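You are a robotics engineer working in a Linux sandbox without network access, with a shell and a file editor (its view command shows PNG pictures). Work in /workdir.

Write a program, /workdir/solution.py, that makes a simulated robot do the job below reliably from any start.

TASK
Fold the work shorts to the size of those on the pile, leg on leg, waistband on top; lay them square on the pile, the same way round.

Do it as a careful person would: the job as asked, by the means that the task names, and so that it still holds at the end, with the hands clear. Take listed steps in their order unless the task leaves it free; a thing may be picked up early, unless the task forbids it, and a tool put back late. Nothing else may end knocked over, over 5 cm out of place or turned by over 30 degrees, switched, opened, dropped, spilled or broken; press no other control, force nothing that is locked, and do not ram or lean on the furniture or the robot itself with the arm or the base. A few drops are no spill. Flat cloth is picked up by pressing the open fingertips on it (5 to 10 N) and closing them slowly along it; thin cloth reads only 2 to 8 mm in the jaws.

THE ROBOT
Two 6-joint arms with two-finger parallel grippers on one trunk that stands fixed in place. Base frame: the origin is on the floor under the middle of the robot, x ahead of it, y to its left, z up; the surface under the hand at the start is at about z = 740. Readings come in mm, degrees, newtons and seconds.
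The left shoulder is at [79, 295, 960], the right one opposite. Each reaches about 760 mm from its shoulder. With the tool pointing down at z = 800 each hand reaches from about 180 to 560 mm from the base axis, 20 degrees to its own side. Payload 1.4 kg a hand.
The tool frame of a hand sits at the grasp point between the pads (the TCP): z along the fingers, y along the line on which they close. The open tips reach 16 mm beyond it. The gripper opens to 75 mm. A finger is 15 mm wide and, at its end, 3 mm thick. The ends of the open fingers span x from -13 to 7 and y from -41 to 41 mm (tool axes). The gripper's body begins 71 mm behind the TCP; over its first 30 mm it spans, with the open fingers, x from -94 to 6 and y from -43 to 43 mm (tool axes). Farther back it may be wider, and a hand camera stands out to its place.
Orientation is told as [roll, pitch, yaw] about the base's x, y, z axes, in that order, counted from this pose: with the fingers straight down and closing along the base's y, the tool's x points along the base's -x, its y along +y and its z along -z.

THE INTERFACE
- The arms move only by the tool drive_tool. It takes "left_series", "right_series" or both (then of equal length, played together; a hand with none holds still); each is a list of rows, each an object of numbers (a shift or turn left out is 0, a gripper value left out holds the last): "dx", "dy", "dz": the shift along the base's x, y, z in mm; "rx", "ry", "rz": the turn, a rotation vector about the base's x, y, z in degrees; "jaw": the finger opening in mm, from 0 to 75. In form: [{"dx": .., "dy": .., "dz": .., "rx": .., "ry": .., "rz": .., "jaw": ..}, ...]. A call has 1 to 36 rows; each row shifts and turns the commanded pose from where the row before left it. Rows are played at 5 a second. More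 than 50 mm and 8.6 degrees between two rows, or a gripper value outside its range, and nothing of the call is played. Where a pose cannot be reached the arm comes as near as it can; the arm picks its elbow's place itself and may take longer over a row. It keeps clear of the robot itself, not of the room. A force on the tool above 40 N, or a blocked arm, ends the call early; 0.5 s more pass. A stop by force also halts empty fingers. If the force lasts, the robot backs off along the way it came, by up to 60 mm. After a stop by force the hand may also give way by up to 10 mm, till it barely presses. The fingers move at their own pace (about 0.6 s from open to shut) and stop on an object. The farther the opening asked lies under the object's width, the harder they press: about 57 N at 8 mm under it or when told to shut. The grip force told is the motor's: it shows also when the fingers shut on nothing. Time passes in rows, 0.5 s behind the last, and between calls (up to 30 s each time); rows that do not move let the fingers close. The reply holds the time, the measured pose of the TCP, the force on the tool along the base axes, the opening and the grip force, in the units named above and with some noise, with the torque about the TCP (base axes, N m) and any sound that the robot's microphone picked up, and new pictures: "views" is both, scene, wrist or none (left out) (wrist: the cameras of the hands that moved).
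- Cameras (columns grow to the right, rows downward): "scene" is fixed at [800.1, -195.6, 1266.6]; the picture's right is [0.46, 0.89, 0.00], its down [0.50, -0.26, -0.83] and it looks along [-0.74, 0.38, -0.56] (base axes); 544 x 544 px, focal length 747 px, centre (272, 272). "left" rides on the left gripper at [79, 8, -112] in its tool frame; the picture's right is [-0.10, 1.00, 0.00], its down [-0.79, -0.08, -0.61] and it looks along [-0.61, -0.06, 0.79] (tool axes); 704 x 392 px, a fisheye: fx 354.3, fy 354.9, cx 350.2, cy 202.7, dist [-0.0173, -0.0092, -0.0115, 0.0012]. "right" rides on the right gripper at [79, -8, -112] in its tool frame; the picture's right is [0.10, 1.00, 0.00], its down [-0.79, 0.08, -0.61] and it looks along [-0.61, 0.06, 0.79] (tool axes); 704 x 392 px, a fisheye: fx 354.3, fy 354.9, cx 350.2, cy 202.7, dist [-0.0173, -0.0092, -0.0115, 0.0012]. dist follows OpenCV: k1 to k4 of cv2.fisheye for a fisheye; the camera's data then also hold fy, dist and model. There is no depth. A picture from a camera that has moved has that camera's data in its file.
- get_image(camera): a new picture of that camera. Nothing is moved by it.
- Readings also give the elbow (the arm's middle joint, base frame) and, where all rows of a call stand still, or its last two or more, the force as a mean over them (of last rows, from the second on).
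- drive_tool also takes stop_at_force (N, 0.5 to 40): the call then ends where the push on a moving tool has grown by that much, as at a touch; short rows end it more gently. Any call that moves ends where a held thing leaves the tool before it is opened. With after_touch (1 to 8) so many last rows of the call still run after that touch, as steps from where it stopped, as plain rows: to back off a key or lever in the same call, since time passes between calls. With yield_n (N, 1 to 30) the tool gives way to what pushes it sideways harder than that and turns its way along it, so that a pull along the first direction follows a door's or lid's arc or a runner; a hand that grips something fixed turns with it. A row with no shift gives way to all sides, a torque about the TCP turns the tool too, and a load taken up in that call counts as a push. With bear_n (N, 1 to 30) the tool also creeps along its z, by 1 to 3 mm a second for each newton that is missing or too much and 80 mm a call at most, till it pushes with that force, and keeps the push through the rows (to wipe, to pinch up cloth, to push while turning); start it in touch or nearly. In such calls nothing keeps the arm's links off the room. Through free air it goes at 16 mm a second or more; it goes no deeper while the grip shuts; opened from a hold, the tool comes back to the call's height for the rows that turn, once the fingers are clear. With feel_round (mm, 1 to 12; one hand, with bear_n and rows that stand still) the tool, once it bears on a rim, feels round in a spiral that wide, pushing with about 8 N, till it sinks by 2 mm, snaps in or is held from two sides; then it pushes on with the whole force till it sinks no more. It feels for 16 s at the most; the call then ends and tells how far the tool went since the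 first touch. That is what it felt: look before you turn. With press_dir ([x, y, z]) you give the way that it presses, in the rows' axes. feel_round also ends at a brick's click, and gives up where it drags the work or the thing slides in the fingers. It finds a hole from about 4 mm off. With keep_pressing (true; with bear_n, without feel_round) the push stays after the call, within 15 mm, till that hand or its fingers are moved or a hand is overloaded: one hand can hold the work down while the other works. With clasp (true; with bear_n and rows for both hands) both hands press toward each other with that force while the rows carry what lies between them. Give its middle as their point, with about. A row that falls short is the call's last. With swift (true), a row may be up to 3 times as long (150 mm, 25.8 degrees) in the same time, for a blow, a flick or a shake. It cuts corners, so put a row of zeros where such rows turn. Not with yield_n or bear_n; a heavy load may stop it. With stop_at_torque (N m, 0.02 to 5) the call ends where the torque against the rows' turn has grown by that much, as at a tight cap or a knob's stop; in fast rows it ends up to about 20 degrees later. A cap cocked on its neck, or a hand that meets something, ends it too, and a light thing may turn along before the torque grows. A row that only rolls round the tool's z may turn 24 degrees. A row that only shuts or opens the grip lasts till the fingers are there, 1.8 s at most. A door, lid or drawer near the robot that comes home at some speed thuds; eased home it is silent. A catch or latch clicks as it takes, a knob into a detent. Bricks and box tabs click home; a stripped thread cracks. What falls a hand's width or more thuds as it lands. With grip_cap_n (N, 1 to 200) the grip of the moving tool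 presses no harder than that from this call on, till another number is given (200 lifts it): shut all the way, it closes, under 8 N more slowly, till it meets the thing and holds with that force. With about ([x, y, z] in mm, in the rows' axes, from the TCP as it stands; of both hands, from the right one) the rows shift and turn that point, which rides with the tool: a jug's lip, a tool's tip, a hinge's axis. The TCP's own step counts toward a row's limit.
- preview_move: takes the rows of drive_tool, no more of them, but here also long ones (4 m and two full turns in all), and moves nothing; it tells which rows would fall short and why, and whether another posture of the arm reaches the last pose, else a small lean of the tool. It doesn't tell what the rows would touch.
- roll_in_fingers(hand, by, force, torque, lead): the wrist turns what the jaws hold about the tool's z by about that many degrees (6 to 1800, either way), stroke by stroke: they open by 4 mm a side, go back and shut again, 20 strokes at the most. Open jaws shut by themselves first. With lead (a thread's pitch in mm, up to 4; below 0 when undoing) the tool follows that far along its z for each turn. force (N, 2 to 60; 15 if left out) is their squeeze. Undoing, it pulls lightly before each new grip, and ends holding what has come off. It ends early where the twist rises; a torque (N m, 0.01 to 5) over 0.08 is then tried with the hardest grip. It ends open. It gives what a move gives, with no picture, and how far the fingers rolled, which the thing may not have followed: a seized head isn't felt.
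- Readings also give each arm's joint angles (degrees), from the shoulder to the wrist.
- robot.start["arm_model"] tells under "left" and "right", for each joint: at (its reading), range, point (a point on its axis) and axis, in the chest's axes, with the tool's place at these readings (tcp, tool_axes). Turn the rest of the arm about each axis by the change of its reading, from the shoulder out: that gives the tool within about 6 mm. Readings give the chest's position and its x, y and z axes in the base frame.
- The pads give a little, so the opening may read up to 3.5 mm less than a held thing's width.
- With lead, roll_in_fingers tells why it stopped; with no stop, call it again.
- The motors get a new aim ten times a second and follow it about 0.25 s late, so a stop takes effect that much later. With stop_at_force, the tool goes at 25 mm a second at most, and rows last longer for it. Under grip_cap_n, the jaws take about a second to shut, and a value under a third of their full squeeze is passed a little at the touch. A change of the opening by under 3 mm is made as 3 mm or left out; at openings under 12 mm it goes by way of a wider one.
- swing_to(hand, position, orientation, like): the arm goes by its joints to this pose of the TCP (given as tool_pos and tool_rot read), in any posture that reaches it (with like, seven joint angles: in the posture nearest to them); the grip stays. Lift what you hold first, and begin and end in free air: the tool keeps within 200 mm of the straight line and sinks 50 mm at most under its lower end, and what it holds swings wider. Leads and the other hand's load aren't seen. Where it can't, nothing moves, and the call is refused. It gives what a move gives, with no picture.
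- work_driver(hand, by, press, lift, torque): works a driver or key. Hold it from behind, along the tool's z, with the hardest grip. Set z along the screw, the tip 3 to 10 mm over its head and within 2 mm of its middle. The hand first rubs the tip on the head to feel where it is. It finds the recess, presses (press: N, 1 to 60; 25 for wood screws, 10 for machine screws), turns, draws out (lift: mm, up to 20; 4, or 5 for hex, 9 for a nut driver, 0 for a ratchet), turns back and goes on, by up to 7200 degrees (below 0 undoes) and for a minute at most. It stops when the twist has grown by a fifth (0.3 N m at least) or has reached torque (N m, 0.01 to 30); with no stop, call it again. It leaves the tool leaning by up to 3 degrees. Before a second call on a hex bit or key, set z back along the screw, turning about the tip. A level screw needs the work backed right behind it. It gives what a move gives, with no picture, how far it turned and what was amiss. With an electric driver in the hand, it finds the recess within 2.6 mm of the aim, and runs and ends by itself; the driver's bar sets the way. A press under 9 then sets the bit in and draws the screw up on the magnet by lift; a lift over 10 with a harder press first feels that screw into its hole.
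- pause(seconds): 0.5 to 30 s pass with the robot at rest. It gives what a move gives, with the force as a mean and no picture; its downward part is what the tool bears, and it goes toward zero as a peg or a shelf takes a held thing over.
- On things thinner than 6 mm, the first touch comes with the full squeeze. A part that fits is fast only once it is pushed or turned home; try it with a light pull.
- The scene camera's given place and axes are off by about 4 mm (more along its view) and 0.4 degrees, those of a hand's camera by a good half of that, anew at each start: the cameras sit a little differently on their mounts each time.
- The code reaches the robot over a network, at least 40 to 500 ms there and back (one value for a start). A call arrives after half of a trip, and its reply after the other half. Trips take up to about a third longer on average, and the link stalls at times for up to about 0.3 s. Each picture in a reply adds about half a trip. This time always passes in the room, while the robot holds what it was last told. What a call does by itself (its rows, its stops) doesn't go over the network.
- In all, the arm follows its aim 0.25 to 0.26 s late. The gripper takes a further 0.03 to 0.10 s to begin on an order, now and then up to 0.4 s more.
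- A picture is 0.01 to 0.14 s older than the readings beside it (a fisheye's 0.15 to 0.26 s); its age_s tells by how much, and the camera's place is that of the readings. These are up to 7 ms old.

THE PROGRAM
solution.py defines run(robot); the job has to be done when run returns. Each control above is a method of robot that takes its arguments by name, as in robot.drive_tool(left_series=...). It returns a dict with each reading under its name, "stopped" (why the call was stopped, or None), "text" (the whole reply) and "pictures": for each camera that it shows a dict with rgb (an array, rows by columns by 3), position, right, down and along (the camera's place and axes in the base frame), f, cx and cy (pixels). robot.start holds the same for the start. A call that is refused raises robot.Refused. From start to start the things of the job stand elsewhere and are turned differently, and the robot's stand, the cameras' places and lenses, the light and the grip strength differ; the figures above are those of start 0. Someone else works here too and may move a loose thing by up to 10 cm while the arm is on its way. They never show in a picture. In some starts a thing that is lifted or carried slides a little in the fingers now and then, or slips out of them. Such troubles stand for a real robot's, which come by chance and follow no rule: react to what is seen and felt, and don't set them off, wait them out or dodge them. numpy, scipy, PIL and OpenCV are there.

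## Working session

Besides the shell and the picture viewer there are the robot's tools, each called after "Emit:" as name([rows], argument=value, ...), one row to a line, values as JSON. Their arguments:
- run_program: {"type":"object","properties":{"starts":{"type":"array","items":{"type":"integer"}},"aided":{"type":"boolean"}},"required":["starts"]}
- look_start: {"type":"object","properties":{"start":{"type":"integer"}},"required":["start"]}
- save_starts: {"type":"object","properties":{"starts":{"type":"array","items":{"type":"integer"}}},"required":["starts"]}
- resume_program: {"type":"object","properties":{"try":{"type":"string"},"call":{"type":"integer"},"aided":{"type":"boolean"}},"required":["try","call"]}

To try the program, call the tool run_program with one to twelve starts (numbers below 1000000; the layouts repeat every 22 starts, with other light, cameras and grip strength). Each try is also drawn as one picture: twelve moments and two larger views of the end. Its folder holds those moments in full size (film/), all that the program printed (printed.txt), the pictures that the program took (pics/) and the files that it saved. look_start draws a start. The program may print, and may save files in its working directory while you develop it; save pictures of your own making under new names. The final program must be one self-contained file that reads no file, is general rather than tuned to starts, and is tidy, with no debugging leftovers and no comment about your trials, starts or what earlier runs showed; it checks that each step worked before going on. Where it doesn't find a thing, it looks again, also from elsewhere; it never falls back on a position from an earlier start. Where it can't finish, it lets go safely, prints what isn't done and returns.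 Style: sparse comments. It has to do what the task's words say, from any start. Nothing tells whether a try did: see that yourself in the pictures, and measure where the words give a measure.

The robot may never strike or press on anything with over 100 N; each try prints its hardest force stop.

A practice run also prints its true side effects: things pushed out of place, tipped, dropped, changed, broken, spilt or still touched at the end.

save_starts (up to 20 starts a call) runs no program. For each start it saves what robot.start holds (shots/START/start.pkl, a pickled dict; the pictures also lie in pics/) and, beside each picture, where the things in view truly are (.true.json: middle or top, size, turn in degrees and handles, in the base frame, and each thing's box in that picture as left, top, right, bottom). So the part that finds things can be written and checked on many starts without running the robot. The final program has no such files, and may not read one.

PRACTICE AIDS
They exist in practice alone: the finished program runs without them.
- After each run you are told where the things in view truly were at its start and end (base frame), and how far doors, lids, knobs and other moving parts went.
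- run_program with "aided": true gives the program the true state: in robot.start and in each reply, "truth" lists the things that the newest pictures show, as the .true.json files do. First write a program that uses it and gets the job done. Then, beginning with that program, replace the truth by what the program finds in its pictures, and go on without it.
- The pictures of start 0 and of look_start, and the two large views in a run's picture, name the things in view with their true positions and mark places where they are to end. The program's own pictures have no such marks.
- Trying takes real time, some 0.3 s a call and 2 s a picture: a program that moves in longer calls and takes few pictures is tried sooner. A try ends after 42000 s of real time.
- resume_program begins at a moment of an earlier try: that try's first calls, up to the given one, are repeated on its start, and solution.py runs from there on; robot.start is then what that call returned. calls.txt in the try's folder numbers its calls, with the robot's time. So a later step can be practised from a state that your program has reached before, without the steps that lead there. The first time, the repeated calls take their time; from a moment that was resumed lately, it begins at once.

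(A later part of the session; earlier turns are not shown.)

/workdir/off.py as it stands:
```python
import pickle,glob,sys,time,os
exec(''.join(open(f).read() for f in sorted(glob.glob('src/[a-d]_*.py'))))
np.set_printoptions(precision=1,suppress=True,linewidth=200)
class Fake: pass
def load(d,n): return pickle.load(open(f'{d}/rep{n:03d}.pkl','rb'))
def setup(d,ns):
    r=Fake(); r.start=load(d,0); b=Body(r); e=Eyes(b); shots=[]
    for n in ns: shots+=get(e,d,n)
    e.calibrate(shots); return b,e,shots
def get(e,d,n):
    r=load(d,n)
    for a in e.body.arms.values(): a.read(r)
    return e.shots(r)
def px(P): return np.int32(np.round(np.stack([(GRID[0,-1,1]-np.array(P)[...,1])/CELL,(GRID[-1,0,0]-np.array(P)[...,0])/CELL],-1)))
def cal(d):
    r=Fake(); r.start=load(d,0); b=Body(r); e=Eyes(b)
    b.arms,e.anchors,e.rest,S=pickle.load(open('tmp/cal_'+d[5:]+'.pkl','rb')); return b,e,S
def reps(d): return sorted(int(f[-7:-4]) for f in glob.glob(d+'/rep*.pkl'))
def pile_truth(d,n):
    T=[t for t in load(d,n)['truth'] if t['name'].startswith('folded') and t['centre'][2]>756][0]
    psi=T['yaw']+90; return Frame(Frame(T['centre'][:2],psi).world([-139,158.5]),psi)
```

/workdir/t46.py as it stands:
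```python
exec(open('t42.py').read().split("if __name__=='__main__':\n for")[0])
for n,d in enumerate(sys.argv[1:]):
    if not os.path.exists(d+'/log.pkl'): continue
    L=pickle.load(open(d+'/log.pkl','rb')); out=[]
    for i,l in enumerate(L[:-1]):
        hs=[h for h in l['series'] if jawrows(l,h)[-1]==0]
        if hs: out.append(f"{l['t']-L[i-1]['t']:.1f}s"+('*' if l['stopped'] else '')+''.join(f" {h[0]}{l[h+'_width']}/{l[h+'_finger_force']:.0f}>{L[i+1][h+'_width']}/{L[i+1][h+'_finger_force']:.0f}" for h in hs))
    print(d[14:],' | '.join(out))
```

```bash
cd /workdir && python3 t46.py runs/028_* runs/02[2-6]_* ; for s in 186 187 194 191; do echo == $s; awk '/>> find_pile/{f=1} f' runs/028_start$s/out.txt | grep -v '^   T' | head -42 | cut -c1-170; done; cat t40.py | head -30
```

```text
177 2.1s l8.9/33>5.3/11 | 2.9s r5.3/44>5.3/44 | 3.3s r6.0/36>6.0/35 | 7.8s r7.2/16>6.7/15 | 3.3s l5.5/41>5.3/39 | 2.6s* l17.8/3>17.8/3 r17.3/3>17.3/4 | 1.4s* l11.5/5>11.5/4 r12.0/4>12.0/4 | 11.6s l7.2/42>7.2/41 r8.9/26>8.4/23
179 3.1s r7.7/39>7.4/37 | 3.5s r3.6/51>3.6/51 | 7.8s l8.0/8>5.0/56 | 2.6s l5.8/58>5.8/58 r8.9/40>8.6/39
182 7.7s r8.2/7>4.6/48 | 3.7s r3.6/51>3.6/52 | 3.2s l7.0/45>7.0/44 | 3.0s l8.0/34>7.8/33 r6.4/39>6.2/38
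185 7.2s l2.8/7>2.5/8 | 7.8s r4.0/17>4.0/17 | 3.4s r3.5/55>3.5/54 | 7.8s l9.0/8>8.8/8 | 3.4s l8.8/55>8.0/53 r8.5/40>8.2/39
186 3.2s r6.6/50>6.4/49 | 2.6s r3.6/60>3.6/60 | 7.8s l8.8/12>8.6/11 | 2.7s* l19.6/0>18.6/1 r17.6/4>17.6/4 | 2.3s l3.6/60>3.2/60 r8.0/33>6.8/25 | 7.8s l8.4/10>4.0/51 r8.6/45>7.4/38 | 3.3s l9.0/44>8.4/40 r7.2/47>7.2/46
187 7.4s l4.4/17>4.2/17 | 2.8s* r17.0/2>17.0/2 | 2.6s r3.6/56>3.6/56 | 2.8s* r16.8/3>16.4/2 | 2.0s r3.4/56>3.4/56 | 2.5s l6.9/56>6.7/56 | 7.6s l0.0/8>0.0/0 r6.1/44>6.1/43 | 3.0s l7.1/32>6.7/31 r6.3/56>6.3/56
188 2.4s r6.6/31>6.5/31 | 3.4s r3.6/51>3.6/51 | 7.4s l8.6/17>8.3/16 | 3.5s l7.5/33>7.4/32 r7.5/42>7.5/43
191 3.6s r3.8/54>3.8/53 | 4.1s r4.1/54>4.1/54 | 2.8s l5.2/38>5.2/37 | 3.7s l6.1/42>6.1/41 r4.1/54>4.1/54
194 7.9s l3.8/54>3.8/54 | 7.7s r6.9/6>3.6/54 | 7.8s r8.7/10>8.1/7 | 2.7s r6.2/35>5.7/33 | 7.7s l7.8/7>4.8/53 | 3.0s* l16.7/1>17.1/2 r18.3/0>18.3/0 | 2.6s l3.6/54>3.6/54 r7.3/32>7.1/31 | 3.2s l7.0/42>6.9/40 r8.5/38>8.1/36
195 3.2s r7.7/38>7.7/38 | 7.6s r8.6/10>3.8/43 | 3.1s l7.0/41>7.0/40 | 3.2s l8.3/38>8.0/36 r8.6/48>8.3/48
196 3.2s r7.3/42>7.3/42 | 3.0s r3.6/56>3.6/56 | 8.0s l8.6/12>8.6/11 | 3.4s l6.6/32>5.9/28 r8.9/50>8.6/48
197 3.0s r4.8/50>4.8/50 | 2.4s r3.6/60>3.6/60 | 2.1s l6.1/60>6.1/60 | 2.6s l7.0/43>6.6/41 r7.7/38>7.5/36
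155 7.0s l2.7/7>2.7/7 | 7.5s r4.1/21>4.1/20 | 7.5s r8.8/14>8.2/10 | 2.8s l4.8/56>4.8/56 | 2.0s* l38.1/2>0.0/43 r38.8/0>8.5/41 | 1.3s l0.0/43>0.0/43 r8.5/41>8.2/39 | 8.1s l8.2/9>3.7/48 r4.1/42>3.7/41
156 7.6s r7.5/14>6.8/10 | 7.2s r6.2/6>3.5/50 | 7.8s l8.2/7>5.0/46 | 2.6s l9.5/50>9.2/50 r9.0/36>8.0/32
157 3.2s r7.0/46>7.0/44 | 3.6s r3.5/58>3.5/58 | 7.8s l8.8/10>8.8/9 | 3.4s l8.8/58>8.5/58 r6.8/36>6.5/36
158 2.6s r7.3/42>7.3/42 | 7.0s r3.5/53>3.5/53 | 3.2s l7.3/32>7.0/30 | 3.0s* l17.6/4>8.9/37 r19.7/0>8.4/41 | 1.6s l8.9/37>8.6/36 r8.4/41>8.4/41
161 2.9s r7.0/49>6.8/48 | 7.1s r5.2/8>3.5/60 | 3.2s l5.2/37>5.2/36 | 2.8s l6.2/36>6.0/35 r8.0/41>7.8/40
163 8.0s l4.0/55>4.0/55 | 3.6s r5.0/56>5.0/55 | 2.6s r3.2/54>3.2/55 | 7.8s l9.0/16>8.6/14 | 3.9s l9.0/56>7.9/54 r7.9/55>7.9/53
164 3.1s r7.5/39>7.3/39 | 3.9s r3.2/60>3.2/60 | 7.7s l8.8/12>8.7/11 | 3.7s l9.4/60>8.7/56 r4.2/60>4.2/60
165 2.9s* l12.1/0>2.7/10 | 6.0s l2.7/10>2.7/10 | 7.9s r6.2/6>3.1/56 | 3.3s l5.1/46>5.1/45 | 4.0s l2.3/46>2.3/46 r6.6/38>6.6/36 | 3.6s l6.2/44>5.9/44 r7.0/42>6.6/40
166 3.5s r5.9/41>5.6/38 | 3.6s r3.1/46>3.1/45 | 7.8s l8.8/12>8.6/11
173 3.7s r4.3/50>3.8/50 | 3.3s r3.8/46>3.8/47 | 7.8s l8.3/6>5.2/46 | 4.1s l6.3/30>6.1/28 r9.2/50>9.0/50
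174 3.4s r7.3/40>7.3/40 | 3.5s r3.6/53>3.6/53 | 3.2s l6.9/47>6.9/45 | 3.5s l11.2/51>10.6/47 r7.3/44>6.9/42
175 3.5s r4.9/43>4.9/41 | 7.7s r6.9/6>4.3/60 | 3.7s l4.9/60>4.8/60 | 3.9s l7.2/44>6.0/36 r8.5/60>8.1/58
1 
1 
1 
1 
== 186
>> find_pile
#41 t 137.0 real 1382 rows 27 gap 497 
    r [ 423.3 -419.6  990.3] err[-1.  -2.8  0.2][-0.8 -0.3  0.2] F[-5.4, 4.0, -2.6] w13.6 g0.0
#42 t 140.9 real 1388 rows 6 gap 504 
    r [ 421.8 -587.   991.6] err[-2.5 -3.1  1.5][-0.6  0.3 -0.6] F[-4.5, 7.2, -2.8] w13.6 g0.0
PILE [ 417.4 -546. ] -13.8 L 276 h 761 0.98 1.0 ([422.0, -549.0, 764.0], -12.0)
>> approach
#43 t 147.0 real 1396 rows 14 gap 185 
    l [370.7 251.5 872.4] err[-2.9  3.7 -1.6][1.1 0.8 0.1] F[-0.4, -0.2, 2.1] w75.0 g0.1
    r [435.7 -62.7 868.1] err[-3.6  1.4 -5.9][0.4 1.3 1.1] F[3.0, 3.1, 1.1] w75.0 g0.1
#44 t 148.5 real 1399 rows 4 gap 123 
    l [369.7 200.9 784.8] err[-3.9  3.1 -4.2][0.9 1.3 0.3] F[-0.1, 1.1, 2.2] w75.0 g0.1
    r [437.8 -14.6 791. ] err[-1.6 -0.5  2. ][ 0.1 -0.1  0.3] F[0.6, -0.1, 0.9] w75.0 g0.0
AWAY 955 [0. 0. 2.]
>> pinch
#45 t 153.4 real 1414 rows 2 gap 121 
    l [369.2 198.8 759.7] err[-4.4  0.9 -2.3][0.2 1.5 0.2] F[0.9, 0.4, 1.3] w75.0 g0.0
    r [437.1 -14.1 764.5] err[-2.2 -0.2  2.5][-0.2  0.3  0. ] F[0.4, -0.1, 1.0] w75.0 g0.0
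#46 t 154.3 real 1433 rows 1 gap 120 
    l [374.1 198.6 760.7] err[ 0.5  0.7 -1.3][ 0.1 -0.1  0.2] F[1.8, 1.4, -0.4] w75.0 g0.1
    r [438.5 -13.2 762.1] err[-0.7  0.7  0.1][-0.   0.1  0. ] F[-1.0, -1.4, 2.3] w75.0 g0.1
#47 t 155.7 real 1463 rows 3 gap 119 
    l [372.8 197.  746.6] err[-0.8 -1.   2.6][-0.4  0.2  0. ] F[-1.9, 1.2, 7.0] w74.8 g0.0
    r [439.6 -13.7 747.5] err[0.3 0.2 3.5][-0.1 -0.3 -0.1] F[0.6, 0.3, 4.9] w75.0 g0.0
#48 t 157.1 real 1495 rows 3 gap 120 
    l [371.8 197.3 744.7] err[-1.9 -0.6  0.7][-0.4  0.2  0. ] F[-1.2, 1.6, 13.5] w74.8 g0.1
    r [439.  -14.8 745. ] err[-0.3 -0.9  1. ][-0.4 -0.3 -0.1] F[-0.7, -1.2, 11.2] w75.0 g0.1
#49 t 159.8 real 1561 rows 5 gap 115 stopped in row 3 (right hand): the held thing left the tool; the commanded pose is now the measured one
    l [383.4 197.9 746.9] err[9.8 0.  2.9][-0.  -2.8 -0.1] F[-0.9, 0.2, 2.8] w19.6 g0.2
    r [433.1 -16.5 746. ] err[-6.1 -2.7  2. ][-0.7  1.1 -0.1] F[-0.2, -1.8, 3.9] w17.6 g3.5
#50 t 161.2 real 1597 rows 3 gap 116 
    l [382.3 198.5 745.4] err[-1.1  0.6 -1.5][0.3 0.2 0.1] F[-0.1, -1.1, 8.0] w18.6 g0.8
    r [433.6 -18.  745.8] err[ 0.4 -1.4 -0.2][-0.2 -0.  -0.1] F[-1.9, -1.1, 7.6] w17.6 g3.7
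#51 t 163.5 real 1663 rows 5 gap 114 
    l [385.9 198.6 746.2] err[ 2.5  0.7 -0.7][ 0.4 -0.5  0.2] F[1.8, 0.9, 10.1] w3.6 g59.8
    r [432.5 -16.5 746.8] err[-0.6 -0.   0.9][ 0.   0.1 -0. ] F[-0.4, -1.3, 10.1] w8.0 g33.3
#52 t 165.2 real 1712 rows 4 gap 112 
    l [387.  200.4 773.6] err[ 0.9  1.5 -2.5][ 0.2 -0.2  0.3] F[-0.6, -0.5, -2.9] w3.2 g60.0
    r [427.3 -17.2 768.6] err[-5.  -1.1 -8.3][-0.2  1.3  0.1] F[4.3, 2.2, -1.9] w6.8 g25.4
GRIP {'left': ([386.0, 199.0, 746.0], [-70.0, 46.0, 0.0], 3.2), 'right': ([433.0, -17.0, 747.0], [-70.0, -0.0, 0.0], 6.8)}
#53 t 166.9 real 1758 rows 4 gap 118 
    l [383.6 197.8 748.7] err[-2.4 -1.1  2.6][-0.4  0.1 -0.3] F[-1.7, 0.7, 8.3] w3.2 g59.6
== 187
>> find_pile
#58 t 178.5 real 1536 rows 27 gap 489 
    r [ 452.6 -449.   988.8] err[-3.4 -0.9 -1.2][-0.7  0.4  0.1] F[-6.0, 4.0, -2.5] w14.3 g0.1
#59 t 182.4 real 1541 rows 6 gap 494 
    r [ 451.9 -619.7  990.5] err[-4.2 -1.7  0.5][-0.7  0.2 -0.6] F[-5.5, 6.3, -3.4] w14.3 g0.0
PILE [ 456.1 -574.6] 9.7 L 275 h 760 0.99 0.97 ([457.0, -582.0, 764.0], 11.0)
>> approach
#60 t 188.7 real 1547 rows 16 gap 181 
    l [337.5 241.7 872.4] err[-19.4   5.   -1.6][ 3.4  0.6 -0.9] F[3.8, -0.6, 0.4] w75.0 g0.0
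    r [429.  -70.7 863.1] err[ -5.2  -0.1 -10.8][-0.5  1.5  0.8] F[4.8, 2.3, -0.5] w74.8 g0.0
#61 t 190.2 real 1550 rows 4 gap 120 
    l [332.9 193.1 784.4] err[-24.    6.5  -4.7][ 3.5  1.5 -0.5] F[0.5, 1.2, 1.6] w75.0 g0.0
    r [432.2 -23.5 788.3] err[-1.9 -2.9 -0.7][-0.8  0.3  0.1] F[-1.6, -0.8, 1.1] w74.8 g0.2
AWAY 773 [0. 2. 4.]
>> pinch
#62 t 194.5 real 1559 rows 2 gap 119 
    l [331.5 191.8 758.1] err[-25.4   5.1  -4. ][ 3.2  1.9 -0.5] F[0.2, 2.0, 1.4] w75.0 g0.0
    r [430.9 -23.4 763.1] err[-3.3 -2.7  1.1][-0.9  0.5  0. ] F[1.1, 0.4, 0.4] w74.8 g0.1
#63 t 195.5 real 1573 rows 1 gap 117 
    l [334.6 186.9 750.2] err[-22.3   0.2 -11.9][ 1.2  1.5 -0.8] F[-1.1, 0.5, 1.7] w75.0 g0.1
    r [435.1 -20.5 761.7] err[ 1.   0.2 -0.3][-0.2 -0.4  0. ] F[-0.9, -2.2, 1.6] w74.8 g0.0
#64 t 197.1 real 1597 rows 4 gap 119 
    l [332.4 189.5 741.6] err[-24.5   2.8  -2.5][ 1.9  1.4 -0.4] F[-1.1, 1.9, 10.5] w75.0 g0.1
    r [432.2 -21.9 745. ] err[-1.9 -1.2  1. ][-0.6  0.4  0. ] F[1.6, 0.4, 4.9] w74.8 g0.1
#65 t 198.4 real 1628 rows 3 gap 119 
    l [331.  189.8 739.8] err[-25.9   3.1  -4.3][ 2.1  1.9 -0. ] F[0.0, 3.4, 16.8] w75.0 g0.1
    r [432.5 -22.9 743.2] err[-1.7 -2.1 -0.8][-0.8  0.2  0. ] F[2.2, -0.2, 12.4] w74.8 g0.0
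#66 t 206.0 real 1836 rows 5 gap 118 
    l [331.2 191.9 739.8] err[-25.7   5.2  -4.3][2.  1.9 0.6] F[-0.7, 4.4, 15.9] w0.0 g7.7
    r [435.  -18.7 743.4] err[ 0.9  2.  -0.5][ 0.3 -0.2 -0.1] F[-1.1, -1.7, 11.9] w6.1 g44.0
#67 t 208.4 real 1898 rows 4 gap 124 stopped in row 4 (left hand): the held thing left the tool; the commanded pose is now the measured one
    l [317.2 196.  766.9] err[-14.    4.1  -3. ][ 2.8 -0.8 -0.3] F[0.5, -0.1, -0.4] w0.0 g0.1
    r [433.6 -17.1 762.7] err[ -1.4   1.7 -10.8][ 0.1  0.8 -0.1] F[0.3, 0.2, -1.3] w6.1 g43.0
#68 t 209.6 real 1925 rows 1 gap 120 
    l [338.9 190.5 775.4] err[ 7.6 -1.4  5.4][-0.1 -2.  -0.4] F[-2.5, -1.3, 0.9] w0.0 g0.0
    r [434.9 -19.  769.9] err[-0.1 -0.1 -3.5][ 0.1  0.4 -0.2] F[5.1, 4.5, -2.2] w6.1 g42.7
GRIP {'left': ([331.0, 192.0, 740.0], [-67.0, 46.0, -0.0], 0.0), 'right': ([435.0, -19.0, 743.0], [-67.0, -0.0, 0.0], 6.1)}
#69 t 211.2 real 1964 rows 4 gap 133 
    l [318.  191.3 741.5] err[-13.3  -0.6   1.5][-1.4  3.1  0.4] F[-3.1, 5.0, 15.3] w0.0 g0.0
#70 t 213.2 real 2006 rows 3 gap 138 
    l [291.3 181.5 745.6] err[-39.9 -10.5   5.7][-5.8  8.7  0.2] F[-13.3, 9.2, 27.8] w58.6 g0.2
#71 t 214.6 real 2037 rows 3 gap 125 
== 194
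>> find_pile
#70 t 218.0 real 2073 rows 27 gap 510 
    r [ 370.9 -441.4  990.7] err[-3.7 -1.   0.7][-0.3 -0.3  0.2] F[-3.7, 4.0, -2.5] w14.6 g0.1
#71 t 221.8 real 2078 rows 6 gap 516 
    r [ 368.9 -611.6  991.7] err[-5.7 -1.2  1.7][-0.2  0.1 -0.4] F[-4.3, 7.2, -2.8] w14.6 g0.0
PILE [ 375.5 -569.1] -2.1 L 273 h 760 0.96 1.0 ([374.0, -576.0, 764.0], -1.0)
>> approach
#72 t 228.1 real 2086 rows 15 gap 187 
    l [388.6 268.2 873.7] err[-5.   4.8 -0.2][ 1.3  0.8 -0.1] F[-0.2, -0.1, 1.7] w75.0 g0.1
    r [448.9 -42.9 879.2] err[-4.9  5.6  5.2][ 1.2 -0.3  1.3] F[-0.3, 0.8, 2.2] w75.0 g0.2
#73 t 229.6 real 2089 rows 4 gap 132 
    l [387.3 216.4 787.1] err[-6.3  2.9 -1.9][1.1 1.2 0.1] F[0.5, 1.4, 1.2] w75.0 g0.1
    r [445.9   0.  785.9] err[-7.9 -1.5 -3. ][-0.4  1.1  0.3] F[-5.0, -3.3, 0.6] w75.0 g0.0
AWAY 828 [0. 0. 2.]
>> pinch
#74 t 234.4 real 2104 rows 2 gap 133 
    l [387.  215.2 761.1] err[-6.5  1.8 -0.8][0.6 1.3 0.2] F[0.8, 0.9, 1.6] w75.0 g0.1
    r [451.5   3.5 768.8] err[-2.3  2.   6.8][ 0.3 -0.1  0.2] F[0.7, 0.0, 2.2] w75.0 g0.1
#75 t 235.3 real 2120 rows 1 gap 133 
    l [392.5 213.5 759.9] err[-1.   0.1 -2. ][ 0.  0. -0.] F[-3.7, 0.0, 1.6] w75.0 g0.2
    r [454.4   2.6 762.2] err[0.6 1.1 0.2][ 0.3 -0.4 -0. ] F[-2.5, -1.0, 0.7] w75.0 g0.0
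#76 t 236.7 real 2143 rows 3 gap 134 
    l [390.4 213.4 746.3] err[-3.1 -0.   2.4][-0.2  0.7 -0. ] F[-1.3, 0.7, 6.4] w74.9 g0.1
    r [454.9   1.7 747.2] err[1.  0.2 3.2][ 0.2 -0.9 -0.2] F[0.7, 0.3, 3.1] w75.0 g0.1
#77 t 238.0 real 2166 rows 3 gap 134 
    l [390.5 214.6 743.7] err[-3.   1.2 -0.1][ 0.3  0.2 -0.1] F[-3.3, 1.0, 12.7] w74.9 g0.0
    r [454.6   0.7 744.2] err[ 0.7 -0.8  0.2][ 0.  -0.9 -0.2] F[-1.6, -1.6, 10.8] w74.9 g0.1
#78 t 241.0 real 2250 rows 5 gap 126 stopped in row 3 (right hand): the held thing left the tool; the commanded pose is now the measured one
    l [403.4 215.6 746.6] err[9.9 2.2 2.7][ 0.6 -3.  -0.2] F[-0.3, 1.0, 3.5] w16.7 g0.6
    r [457.3   3.9 745.5] err[3.4 2.4 1.5][ 0.8 -1.3 -0.3] F[-0.1, -0.5, 3.3] w18.3 g0.0
#79 t 242.8 real 2297 rows 3 gap 127 
    l [402.4 218.1 743.7] err[-1.   2.5 -2.9][0.7 0.3 0.2] F[-0.7, -0.5, 7.6] w17.1 g1.5
    r [456.9   2.9 744.5] err[-0.4 -1.  -1. ][-0.3  0.1  0.1] F[-4.9, -2.0, 8.4] w18.3 g0.1
#80 t 245.4 real 2372 rows 5 gap 126 
    l [401.4 217.2 743.6] err[-2.   1.6 -2.9][0.6 0.5 0.1] F[-0.2, -0.3, 11.0] w3.6 g53.8
    r [456.7   3.2 744.6] err[-0.6 -0.7 -0.9][-0.2  0.1  0.1] F[-3.8, -1.5, 8.1] w7.3 g32.4
#81 t 246.8 real 2406 rows 3 gap 124 
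    l [405.1 217.2 771.5] err[ 3.8  0.  -2. ][ 0.5 -0.9 -0.3] F[-1.3, -1.7, -1.8] w3.6 g54.1
    r [457.5   3.8 768.8] err[ 0.7  0.7 -5.8][ 0.2  0.  -0. ] F[0.0, 1.6, -1.6] w7.1 g30.9
GRIP {'left': ([401.0, 217.0, 744.0], [-72.0, 46.0, 0.0], 3.6), 'right': ([457.0, 3.0, 745.0], [-72.0, -0.0, 0.0], 7.1)}
#82 t 248.3 real 2440 rows 4 gap 132 
    l [397.1 215.9 745.4] err[-4.2 -1.3  1.9][-0.4  0.3 -0.3] F[-1.1, 0.9, 7.6] w3.6 g53.9
== 191
>> find_pile
#40 t 128.1 real 1220 rows 27 gap 494 
    r [ 338.  -392.1  986.2] err[ 0.8 -0.6 -3.8][-0.1  0.4  0.3] F[2.9, -3.1, 1.1] w14.2 g0.1
#41 t 132.1 real 1226 rows 6 gap 503 
    r [ 336.3 -562.4  990.7] err[-0.9 -0.9  0.7][-0.  -0.  -0.3] F[-4.0, 5.2, -2.9] w14.2 g0.0
PILE [ 313.1 -534. ] -7.9 L 276 h 764 0.95 1.0 ([315.0, -536.0, 764.0], -6.0)
>> approach
#42 t 138.1 real 1232 rows 14 gap 172 
    l [374.6 247.1 874.6] err[-1.8  1.9  0.6][ 0.8  0.5 -0.1] F[-0.4, -1.3, 2.2] w74.5 g0.1
    r [451.4 -57.8 877.1] err[-2.9  5.   3.1][ 0.5 -0.1  0.9] F[-7.0, -3.0, -1.2] w74.5 g0.0
#43 t 139.9 real 1235 rows 4 gap 119 
    l [372.9 195.4 786.8] err[-3.5  0.2 -2.2][0.6 0.6 0.1] F[-0.2, 0.9, 2.4] w74.5 g0.0
    r [453.7 -11.6 793.9] err[-0.6  1.2  4.9][-0.  -0.3  0.1] F[-5.6, -4.1, 0.1] w74.5 g0.1
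AWAY 981 [0. 0. 2.]
>> pinch
#44 t 144.8 real 1252 rows 2 gap 120 
    l [370.4 194.5 759.7] err[-6.  -0.6 -2.2][0.4 1.5 0.3] F[1.1, 0.9, 2.0] w74.5 g0.0
    r [451.4 -13.  766.1] err[-3.  -0.2  4. ][-0.4  0.2 -0.1] F[1.0, -0.2, 1.5] w74.5 g0.1
#45 t 145.8 real 1272 rows 1 gap 120 
    l [376.2 194.2 762.2] err[-0.2 -0.9  0.3][-0.1  0.3  0.2] F[-2.9, -0.3, 1.7] w74.5 g0.1
    r [456.1 -12.5 762.8] err[1.8 0.3 0.8][-0.  -0.5 -0.1] F[-6.5, -4.1, 0.0] w74.5 g0.2
#46 t 147.3 real 1303 rows 4 gap 121 
    l [375.4 194.3 747. ] err[-1.  -0.8  3.1][-0.3  0.3  0.1] F[-0.2, -0.1, 6.2] w74.5 g0.0
    r [454.  -14.1 745.9] err[-0.4 -1.3  1.9][-0.4 -0.1  0.1] F[-0.3, 0.0, 2.9] w74.5 g0.1
#47 t 148.7 real 1331 rows 3 gap 121 
    l [374.7 195.  745.3] err[-1.7 -0.1  1.4][ 0.  -0.  -0.1] F[-0.1, -1.0, 10.7] w74.5 g0.1
    r [454.  -14.5 742.5] err[-0.4 -1.7 -1.5][-0.5 -0.2  0.2] F[-0.1, 1.0, 9.9] w74.5 g0.1
#48 t 152.4 real 1411 rows 5 gap 114 
    l [377.6 194.4 746.1] err[ 1.2 -0.7  2.2][-0.3 -1.  -0.5] F[-0.6, -0.9, 10.2] w6.1 g41.5
    r [454.5 -13.7 741.6] err[ 0.2 -0.9 -2.4][-0.  -0.1  0.1] F[-2.5, -0.9, 11.8] w4.1 g54.1
#49 t 153.9 real 1449 rows 4 gap 111 
    l [382.2 193.  778.8] err[ 4.5 -1.4  2.7][-0.3 -1.6 -0.6] F[-0.5, -0.6, -2.9] w6.1 g41.1
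    r [455.6 -12.3 767.3] err[ 1.   1.4 -4.3][0.1 0.1 0.1] F[1.3, 0.2, -1.9] w4.1 g54.3
GRIP {'left': ([378.0, 194.0, 746.0], [-67.0, 46.0, 0.0], 6.1), 'right': ([455.0, -14.0, 742.0], [-67.0, -0.0, 0.0], 4.1)}
#50 t 160.2 real 1565 rows 25 gap 107 
    l [ 504.6   23.6 1031.5] err[-3.1 -0.8 -2.3][-0.4  0.4 -0.5] F[-5.2, 3.4, -4.3] w6.1 g40.7
    r [ 591.1 -177.9 1040.9] err[-3.2  0.8  7. ][ 0.2 -0.   0.2] F[-8.4, 0.2, -3.7] w4.1 g54.2
AGAIN False [4.  1.8] 1.0 0.3333333333333333
#51 t 169.0 real 1725 rows 15 gap 140 
    l [ 544.8 -282.8 1037.3] err[-2.6 -2.7  0.4][-0.3  0.7 -0.6] F[-5.9, 9.8, -2.7] w5.8 g40.5
    r [ 620.3 -488.5 1047.4] err[-3.2 -0.9 10.5][-0.3 -0.9 -0.1] F[-8.0, 7.1, -3.8] w4.1 g54.1
#52 t 172.8 real 1813 rows 15 gap 76 
exec(open('off.py').read())
def arms_of(d):
    f='tmp/off_'+d[5:]+'.pkl'
    if not os.path.exists(f): pickle.dump({h:a.offsets for h,a in setup(d,range(4))[0].arms.items()},open(f,'wb'))
    r=Fake(); r.start=load(d,0); b=Body(r)
    for h,o in pickle.load(open(f,'rb')).items(): b.arms[h].set_offsets(o)
    return b.arms
def cloth(l): return [t for t in l['truth'] if t['name']=='work shorts'][0]
def jawrows(l,h): return [r.get('jaw') for r in l['series'].get(h,[])]
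if __name__=='__main__':
  for d in sys.argv[1:]:
    L=pickle.load(open(d+'/log.pkl','rb')); A=arms_of(d)
    ks=[i for i,l in enumerate(L) if jawrows(l,'left')==[25,50]]
    if not ks: continue
    k=[i for i,l in enumerate(L[:ks[0]]) if jawrows(l,'right')[-2:]==[0,0]][-1]
    w=[i for i,l in enumerate(L[:ks[0]]) if jawrows(l,'left')[-2:]==[0,0]][-1]
    a=A['right']; a.read(L[k-1]); p0,R0=a.pose(); a.read(L[k]); p1=a.pose()[0]
    c0,c1=np.array(cloth(L[k-1])['own_corners']),np.array(cloth(L[k])['own_corners'])
    b=A['left']; b.read(L[w]); c2=np.array(cloth(L[w])['own_corners'])
    e=np.array(cloth(L[ks[0]+1])['own_corners']); F=Frame(e[1,:2],20.7)
    print(d[5:],'before',np.array([c0[:2,1].mean()-p0[1],c0[0,1]-c0[1,1]]),'roll',angles_of(R0)[2].round(1),'after',np.array([c1[:2,1].mean()-p1[1],c1[0,1]-c1[1,1]]),L[k]['right_width'],'-> hem',F.local(e[0]),'| waist',(c2[2:,1].mean()-b.pose()[0][1]).round(),F.local(e[3])-F.local(e[2]))
```

```bash
cd /workdir && grep -v '^   T' runs/028_start187/out.txt | cut -c1-150 | sed -n 1,190p
```

```text
#1 t 5.0 real 24 rows 7 gap 234 
    l [518.8 203.8 938. ] err[-1.2  3.8  3. ][0.  0.3 1. ] F[-5.6, 1.1, -2.5] w75.0 g0.0
    r [ 516.1 -201.5  936.1] err[-3.9 -1.4  1.1][-0.   0.4 -0.5] F[-6.0, -1.5, -1.6] w75.0 g0.0
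#2 t 10.8 real 52 rows 11 gap 541 
    l [298.5 451.5 957.7] err[-1.6  1.4 -2.3][-0.2  0.4  0.5] F[4.7, 1.3, 1.8] w75.0 g0.1
    r [ 298.  -450.5  956.6] err[-1.9 -0.4 -3.4][ 0.3  0.8 -0.3] F[5.5, -1.5, 1.2] w75.0 g0.0
#3 t 17.6 real 77 rows 14 gap 263 
    l [310.4 231.7 958.4] err[ 0.3  1.7 -1.6][0.3 0.5 0.5] F[3.8, -1.8, 2.4] w75.0 g0.0
    r [ 307.7 -229.1  958.6] err[-2.3  0.9 -1.4][-0.1  0.5 -0.2] F[3.9, 0.6, 0.7] w75.0 g0.1
>> find_open
OPEN [188.1 -68. ] -0.0 len 479 crotch 185.9 gap [ 0.6 55.3] wall -828.0 ([[2, 315], [2, -319], [482, -200], [481, 193], [482, -2]], 758.0)
>> approach
#4 t 24.8 real 94 rows 14 gap 305 
    l [404.6 227.6 874.8] err[-2.4  2.4  2.8][ 0.   0.3 -1.7] F[-5.2, 0.4, -1.3] w75.0 g0.1
#5 t 26.4 real 97 rows 4 gap 276 
    l [404.9 176.7 786.4] err[-2.1  1.6 -0.6][ 0.1  0.4 -0.2] F[0.7, 0.2, 1.9] w75.0 g0.2
AWAY 1569 [0. 0. 0.]
>> pinch
#6 t 29.9 real 104 rows 2 gap 277 
    l [404.4 175.8 761.4] err[-2.6  0.7  1.4][0.1 0.4 0.2] F[0.5, 0.1, 2.2] w44.9 g0.1
#7 t 30.9 real 105 rows 1 gap 277 
    l [407.3 174.9 759. ] err[ 0.2 -0.3 -1. ][-0.1 -0.1  0.2] F[-1.5, 1.8, 1.6] w44.9 g0.0
#8 t 32.2 real 112 rows 3 gap 279 
    l [405.  175.6 741.6] err[-2.1  0.5 -0.4][0.1 0.4 0.2] F[1.1, 1.0, 2.3] w44.9 g0.1
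#9 t 33.6 real 142 rows 3 gap 280 
    l [404.8 175.7 739.1] err[-2.2  0.6 -2.9][0.1 0.4 0.2] F[3.7, -0.3, 9.9] w44.9 g0.0
#10 t 41.0 real 302 rows 5 gap 278 
    l [404.6 171.2 739.8] err[-2.4 -4.  -2.2][-0.9  0.4  0.3] F[3.2, -1.1, 10.2] w4.4 g17.3
#11 t 42.3 real 332 rows 3 gap 273 
    l [406.5 168.4 768.1] err[ 1.7 -2.7 -1.7][-0.9  0.1  0.2] F[0.0, 0.5, -2.6] w4.2 g17.2
GRIP {'left': ([405.0, 171.0, 740.0], [-0.0, -0.0, 0.0], 4.2)}
#12 t 44.6 real 374 rows 7 gap 358 
    l [405.2 257.9 763. ] err[-0.7 -3.3 -1.8][-0.7  0.5  0.8] F[4.6, -1.4, -2.0] w4.2 g16.9
#13 t 45.6 real 389 rows 1 gap 358 
    l [406.1 258.3 757.6] err[ 0.1 -2.9  3.8][-0.7  0.   0.1] F[0.1, -1.2, 3.2] w4.2 g17.1
#14 t 47.1 real 408 rows 2 gap 359 
    l [406.4 261.3 755.1] err[0.4 0.1 1.3][-0.2  0.1 -0. ] F[1.1, -1.0, 2.0] w40.1 g0.1
#15 t 48.5 real 410 rows 3 gap 360 
    l [410.5 260.9 807.3] err[ 4.5 -0.3 -2.6][-0.3 -0.8 -0. ] F[-0.9, 0.4, -2.8] w40.1 g0.0
>> find_open
>> look_over
#16 t 51.7 real 415 rows 11 gap 217 
    l [459.8 221.4 975.9] err[-0.9 -0.5  0.9][-0.3 -0.6  0.4] F[-8.0, 1.2, -3.8] w14.3 g0.1
    r [ 460.9 -179.5  976.5] err[ 0.3 -1.3  1.5][ 0.  -0.2  0.8] F[-6.5, -2.3, -2.4] w14.5 g0.0
#17 t 58.8 real 439 rows 10 gap 179 
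    l [300.  223.8 971.8] err[-5.7  2.  -3.2][0.5 1.3 0.7] F[3.9, -1.1, 1.7] w14.3 g0.1
    r [ 305.8 -209.8  974. ] err[ 0.2 -1.7 -1. ][-0.3  0.3 -0.5] F[4.0, 1.5, 2.5] w14.5 g0.1
OPEN [188.3  34. ] -1.7 len 466 crotch 169.9 gap [ 1.6 58.6] wall -828.0 ([[6, 316], [5, -324], [469, -197], [468, 198], [470, 2]], 761.0)
>> approach
#18 t 67.4 real 450 rows 14 gap 191 
    r [385.5 -24.4 873.3] err[-0.7 -2.4  1.3][ 0.  -0.   2.3] F[-6.0, -5.2, -1.7] w75.0 g0.0
    l [513.3 308.5 918.8] err[-6.7  3.1 -1.2][ 0.9  1.  -0.4] F[-4.9, -0.3, -1.7] w74.5 g0.0
#19 t 69.0 real 453 rows 4 gap 155 
    r [385.3  26.  790. ] err[-0.9 -1.9  3. ][0.3 0.3 0.2] F[-4.3, -5.0, 0.8] w75.0 g0.0
AWAY 1169 [0. 0. 0.]
>> pinch
#20 t 72.1 real 457 rows 2 gap 166 
    r [384.   25.2 763.2] err[-2.2 -2.8  3.2][ 0.1  0.5 -0.1] F[0.6, -0.3, 1.5] w75.0 g0.0
#21 t 73.1 real 457 rows 1 gap 167 
    r [384.5  25.9 756.1] err[-1.7 -2.1 -3.9][-0.1  0.5  0. ] F[-5.7, -5.0, 1.0] w75.0 g0.1
#22 t 74.4 real 464 rows 3 gap 169 
    r [385.4  26.5 744. ] err[-0.8 -1.4  2. ][-0.  -0.1  0. ] F[0.1, -0.6, 4.4] w75.0 g0.1
#23 t 75.8 real 486 rows 3 gap 169 
    r [385.7  26.3 743.1] err[-0.6 -1.6  1.1][-0.1 -0.2  0. ] F[1.1, -0.7, 9.4] w75.0 g0.1
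#24 t 78.6 real 540 rows 5 gap 169 stopped in row 3 (right hand): the held thing left the tool; the commanded pose is now the measured one
    r [386.3  28.2 743.8] err[0.1 0.2 1.9][ 0.4 -0.3  0. ] F[0.3, 0.4, 3.0] w17.0 g2.2
#25 t 80.0 real 577 rows 3 gap 169 
    r [386.6  28.  743. ] err[ 0.3 -0.2 -0.9][-0.1 -0.1 -0. ] F[-0.3, -0.3, 6.8] w17.0 g1.8
#26 t 82.6 real 632 rows 5 gap 170 
    r [387.   25.5 742.9] err[ 0.7 -2.6 -0.9][-0.6 -0.1 -0.1] F[-1.4, -2.7, 8.4] w3.6 g56.2
#27 t 84.0 real 659 rows 3 gap 165 
    r [389.3  24.1 764.8] err[ 2.3 -1.3 -8.2][-0.3 -0.3 -0.1] F[-0.2, -0.3, -1.9] w3.6 g56.0
GRIP {'right': ([387.0, 26.0, 743.0], [-2.0, -0.0, 0.0], 3.6)}
#28 t 85.2 real 677 rows 2 gap 168 
    r [388.9  24.7 758.9] err[ 1.9 -0.7  1.9][ 0.1 -0.8  0.2] F[-1.3, -0.4, 1.3] w3.6 g56.0
#29 t 86.6 real 691 rows 2 gap 169 
    r [387.1  23.1 757. ] err[ 0.  -2.3  0. ][-0.1 -0.4  0.2] F[-2.2, -2.5, 2.2] w39.5 g0.1
#30 t 88.0 real 692 rows 3 gap 149 
    r [390.3  24.8 805.1] err[ 3.2 -0.6 -7.8][-0.2 -0.4  0.1] F[-1.4, 0.3, -2.1] w39.5 g0.0
>> find_open
>> look_over
#31 t 90.5 real 696 rows 8 gap 229 
    l [445.  225.7 977. ] err[-7.3  0.3  2. ][ 0.3  0.3 -0.5] F[-6.9, 2.4, -3.6] w14.1 g0.0
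    r [ 451.6 -176.   970.8] err[-0.5 -1.3 -4.2][-0.1  0.2 -1.1] F[4.6, 1.6, 1.8] w14.5 g0.1
#32 t 97.0 real 705 rows 10 gap 175 
    l [287.2 226.8 973.4] err[-10.1   1.4  -1.6][1.2 0.5 0. ] F[3.6, -1.8, 2.5] w14.1 g0.0
    r [ 294.7 -206.   972.3] err[-2.5 -1.3 -2.7][-0.1  0.6 -0.5] F[3.8, 1.2, 1.0] w14.5 g0.0
OPEN [186.5  41.9] -2.1 len 467 crotch 7.7 gap [0. 0.] wall -828.0 ([[1, 288], [3, -289], [457, -195], [458, 188], [471, -3]], 777.0)
>> approach
#33 t 105.2 real 716 rows 13 gap 229 
    r [247.5  -9.  872.6] err[-1.1 -0.6  0.6][ 0.2 -0.2  1.5] F[-3.2, -4.7, -0.1] w75.0 g0.1
    l [505.7 318.9 918.9] err[-14.4   5.   -1.1][ 1.5  1.6 -0.4] F[-5.9, -1.6, -0.9] w74.5 g0.1
#34 t 106.8 real 719 rows 4 gap 186 
    r [249.3  42.4 788.9] err[0.8 0.8 1.9][ 0.1 -0.6  0.2] F[-2.8, -4.1, 0.3] w75.0 g0.0
AWAY 1347 [0. 0. 0.]
>> pinch
#35 t 109.8 real 723 rows 2 gap 192 
    r [247.7  41.4 761.5] err[-0.9 -0.1  1.5][-0.5  0.1  0.1] F[0.5, -0.1, 2.1] w71.8 g0.2
#36 t 111.1 real 730 rows 3 gap 197 
    r [247.2  42.4 744.8] err[-1.4  0.8  2.8][ 0.  -0.2  0.1] F[0.1, -0.3, 4.5] w71.8 g0.1
#37 t 112.5 real 757 rows 3 gap 198 
    r [247.3  41.5 743.6] err[-1.3 -0.   1.6][-0.2 -0.2  0.2] F[0.2, -1.7, 11.1] w71.8 g0.2
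#38 t 115.3 real 816 rows 5 gap 198 stopped in row 3 (right hand): the held thing left the tool; the commanded pose is now the measured one
    r [247.3  44.4 745.4] err[-1.3  2.8  3.5][ 0.7  0.1 -0. ] F[0.4, -0.7, 3.8] w16.8 g3.0
#39 t 116.6 real 840 rows 3 gap 198 
    r [248.3  44.2 744.3] err[ 1.  -0.2 -1.1][-0.1 -0.3  0. ] F[0.9, 0.3, 6.2] w16.4 g1.9
#40 t 118.6 real 876 rows 5 gap 198 
    r [248.8  42.2 744.3] err[ 1.5 -2.1 -1.2][-0.5 -0.4 -0. ] F[1.1, 2.3, 10.1] w3.4 g56.1
#41 t 119.9 real 899 rows 3 gap 189 
    r [251.4  42.3 768.4] err[ 2.5  0.2 -5.9][-0.1 -0.2 -0.1] F[-0.5, -0.5, -2.7] w3.4 g55.6
GRIP {'right': ([249.0, 42.0, 744.0], [-2.0, -9.0, 0.0], 3.4)}
#42 t 121.9 real 927 rows 4 gap 254 
    r [246.4  33.8 760. ] err[-2.4 -8.3 -6.3][-2.9  0.8 -1. ] F[2.9, 2.8, -2.9] w3.4 g55.7
#43 t 124.7 real 973 rows 10 gap 67 
    l [604.1  20.  785.7] err[-27.9  -0.7  -1.3][ 1.3  3.2 -2.2] F[-8.6, 4.9, 0.4] w74.5 g0.0
>> pinch
#44 t 125.9 real 991 rows 2 gap 71 
    l [608.1  19.8 762.6] err[-24.   -1.    2.5][ 1.2  2.6 -1.1] F[1.1, -0.2, 1.7] w74.5 g0.1
#45 t 127.0 real 1010 rows 1 gap 64 
    l [614.3  17.2 747.5] err[-17.8  -3.5 -12.6][ 0.7  1.9 -0.9] F[-9.6, 3.5, 6.3] w74.5 g0.0
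#46 t 128.6 real 1033 rows 4 gap 63 
    l [616.2  16.2 748.2] err[-15.8  -4.5   6.2][ 0.6  1.6 -1.1] F[1.8, -3.0, 6.4] w74.5 g0.2
#47 t 130.0 real 1051 rows 3 gap 62 
    l [614.9  16.4 744.3] err[-17.1  -4.3   2.3][ 0.2  1.7 -1.2] F[0.1, -1.1, 13.0] w74.5 g0.0
#48 t 132.5 real 1096 rows 5 gap 61 
    l [615.2  15.3 743.5] err[-16.8  -5.5   1.5][-0.   1.6 -1.6] F[0.3, -1.5, 13.2] w6.9 g56.1
#49 t 134.1 real 1123 rows 4 gap 61 
    l [600.3  15.4 770. ] err[-15.1   0.2  -3.5][ 0.7  1.5 -1. ] F[7.4, -5.1, -1.9] w6.7 g56.1
GRIP {'left': ([615.0, 15.0, 743.0], [-2.0, 39.0, 0.0], 6.7)}
#50 t 140.2 real 1240 rows 24 gap 106 
    l [618.  -75.2 968.1] err[-22.2  -0.    7.2][ 0.6  1.4 -2.3] F[-8.0, 6.1, -3.0] w6.3 g55.9
    r [ 339.9 -267.1 1025.8] err[-0.1  3.1 -4.2][ 0.6  0.2 -0.1] F[3.9, 1.5, 0.6] w3.1 g56.7
#51 t 142.4 real 1280 rows 5 gap 100 
    l [610.8 -10.7 936.3] err[-15.6  -4.4  13.3][-1.7  0.5 -1.6] F[-9.7, 5.8, -4.1] w6.3 g55.5
    r [ 323.4 -195.5  988.5] err[ 2.3 -1.4 -0.5][-0.6 -0.8  0.1] F[-3.7, -2.4, -4.0] w3.1 g56.7
#52 t 145.6 real 1330 rows 10 gap 59 
    l [578.6 138.7 860.1] err[-20.8  -0.8  -8.8][-0.4  3.7 -0.2] F[6.6, -2.9, -1.8] w6.1 g56.0
    r [280.7 -37.3 905.4] err[-0.5 -2.8  0.4][ 0.1 -0.5  0.9] F[-4.2, -4.5, -2.0] w3.1 g55.9
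#53 t 149.2 real 1391 rows 12 gap 67 
    l [546.8 271.5 755.4] err[-25.8   1.7  -4.7][ 1.   3.7 -1.1] F[0.9, -1.0, 1.2] w6.1 g56.3
    r [244.2 105.9 762.7] err[-0.9 -4.   2.7][-0.9 -0.7  1. ] F[-4.3, -7.6, 0.5] w3.1 g56.4
#54 t 156.3 real 1485 rows 2 gap 67 
    l [551.5 272.5 758.9] err[-21.2   2.7  -1.2][ 0.6  2.3 -1.6] F[0.9, -0.4, 2.4] w50.0 g0.1
    r [243.8 105.7 763.2] err[-1.3 -4.2  3.2][-0.7 -0.2  0.8] F[0.4, 0.5, -0.2] w50.2 g0.1
#55 t 158.6 real 1510 rows 6 gap 74 
    l [552.6 303.5 836.3] err[-12.5  -0.2  -3.8][-0.3  1.1 -1.1] F[-0.9, -0.2, -2.6] w50.0 g0.0
    r [236.2 147.7 830.3] err[ 0.6 -0.2 -9.7][-0.5 -0.2  0.2] F[0.3, 0.2, -1.1] w50.2 g0.2
>> find_halved
>> look_over
#56 t 161.8 real 1514 rows 11 gap 232 
    l [454.1 287.2 977.8] err[-16.5   1.4   2.7][ 1.5  1.  -0.6] F[-6.3, 1.7, -2.6] w14.1 g0.1
    r [ 469.2 -115.3  967.2] err[-1.3 -1.  -7.8][-0.8  0.5 -0.6] F[7.0, 3.1, 2.0] w14.3 g0.0
#57 t 168.0 real 1523 rows 10 gap 165 
    l [296.7 289.1 973.3] err[-18.9   3.4  -1.7][ 2.3  0.  -0.7] F[3.8, -1.0, 2.9] w14.1 g0.1
    r [ 314.6 -144.6  971.4] err[-1.  -0.3 -3.6][-0.1  0.5 -0.4] F[3.6, 2.5, 1.4] w14.3 g0.0
HALF [144.2 128.7] 23.0 0.97 ([[0, -304], [13, -307], [484, -178], [470, -182], [455, -4]], 778.0)
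>> find_pile
#58 t 178.5 real 1536 rows 27 gap 489 
    r [ 452.6 -449.   988.8] err[-3.4 -0.9 -1.2][-0.7  0.4  0.1] F[-6.0, 4.0, -2.5] w14.3 g0.1
#59 t 182.4 real 1541 rows 6 gap 494 
    r [ 451.9 -619.7  990.5] err[-4.2 -1.7  0.5][-0.7  0.2 -0.6] F[-5.5, 6.3, -3.4] w14.3 g0.0
PILE [ 456.1 -574.6] 9.7 L 275 h 760 0.99 0.97 ([457.0, -582.0, 764.0], 11.0)
>> approach
#60 t 188.7 real 1547 rows 16 gap 181 
    l [337.5 241.7 872.4] err[-19.4   5.   -1.6][ 3.4  0.6 -0.9] F[3.8, -0.6, 0.4] w75.0 g0.0
    r [429.  -70.7 863.1] err[ -5.2  -0.1 -10.8][-0.5  1.5  0.8] F[4.8, 2.3, -0.5] w74.8 g0.0
#61 t 190.2 real 1550 rows 4 gap 120 
    l [332.9 193.1 784.4] err[-24.    6.5  -4.7][ 3.5  1.5 -0.5] F[0.5, 1.2, 1.6] w75.0 g0.0
    r [432.2 -23.5 788.3] err[-1.9 -2.9 -0.7][-0.8  0.3  0.1] F[-1.6, -0.8, 1.1] w74.8 g0.2
AWAY 773 [0. 2. 4.]
>> pinch
#62 t 194.5 real 1559 rows 2 gap 119 
    l [331.5 191.8 758.1] err[-25.4   5.1  -4. ][ 3.2  1.9 -0.5] F[0.2, 2.0, 1.4] w75.0 g0.0
    r [430.9 -23.4 763.1] err[-3.3 -2.7  1.1][-0.9  0.5  0. ] F[1.1, 0.4, 0.4] w74.8 g0.1
#63 t 195.5 real 1573 rows 1 gap 117 
    l [334.6 186.9 750.2] err[-22.3   0.2 -11.9][ 1.2  1.5 -0.8] F[-1.1, 0.5, 1.7] w75.0 g0.1
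    r [435.1 -20.5 761.7] err[ 1.   0.2 -0.3][-0.2 -0.4  0. ] F[-0.9, -2.2, 1.6] w74.8 g0.0
#64 t 197.1 real 1597 rows 4 gap 119 
    l [332.4 189.5 741.6] err[-24.5   2.8  -2.5][ 1.9  1.4 -0.4] F[-1.1, 1.9, 10.5] w75.0 g0.1
    r [432.2 -21.9 745. ] err[-1.9 -1.2  1. ][-0.6  0.4  0. ] F[1.6, 0.4, 4.9] w74.8 g0.1
#65 t 198.4 real 1628 rows 3 gap 119 
    l [331.  189.8 739.8] err[-25.9   3.1  -4.3][ 2.1  1.9 -0. ] F[0.0, 3.4, 16.8] w75.0 g0.1
    r [432.5 -22.9 743.2] err[-1.7 -2.1 -0.8][-0.8  0.2  0. ] F[2.2, -0.2, 12.4] w74.8 g0.0
#66 t 206.0 real 1836 rows 5 gap 118 
    l [331.2 191.9 739.8] err[-25.7   5.2  -4.3][2.  1.9 0.6] F[-0.7, 4.4, 15.9] w0.0 g7.7
    r [435.  -18.7 743.4] err[ 0.9  2.  -0.5][ 0.3 -0.2 -0.1] F[-1.1, -1.7, 11.9] w6.1 g44.0
#67 t 208.4 real 1898 rows 4 gap 124 stopped in row 4 (left hand): the held thing left the tool; the commanded pose is now the measured one
    l [317.2 196.  766.9] err[-14.    4.1  -3. ][ 2.8 -0.8 -0.3] F[0.5, -0.1, -0.4] w0.0 g0.1
    r [433.6 -17.1 762.7] err[ -1.4   1.7 -10.8][ 0.1  0.8 -0.1] F[0.3, 0.2, -1.3] w6.1 g43.0
#68 t 209.6 real 1925 rows 1 gap 120 
```

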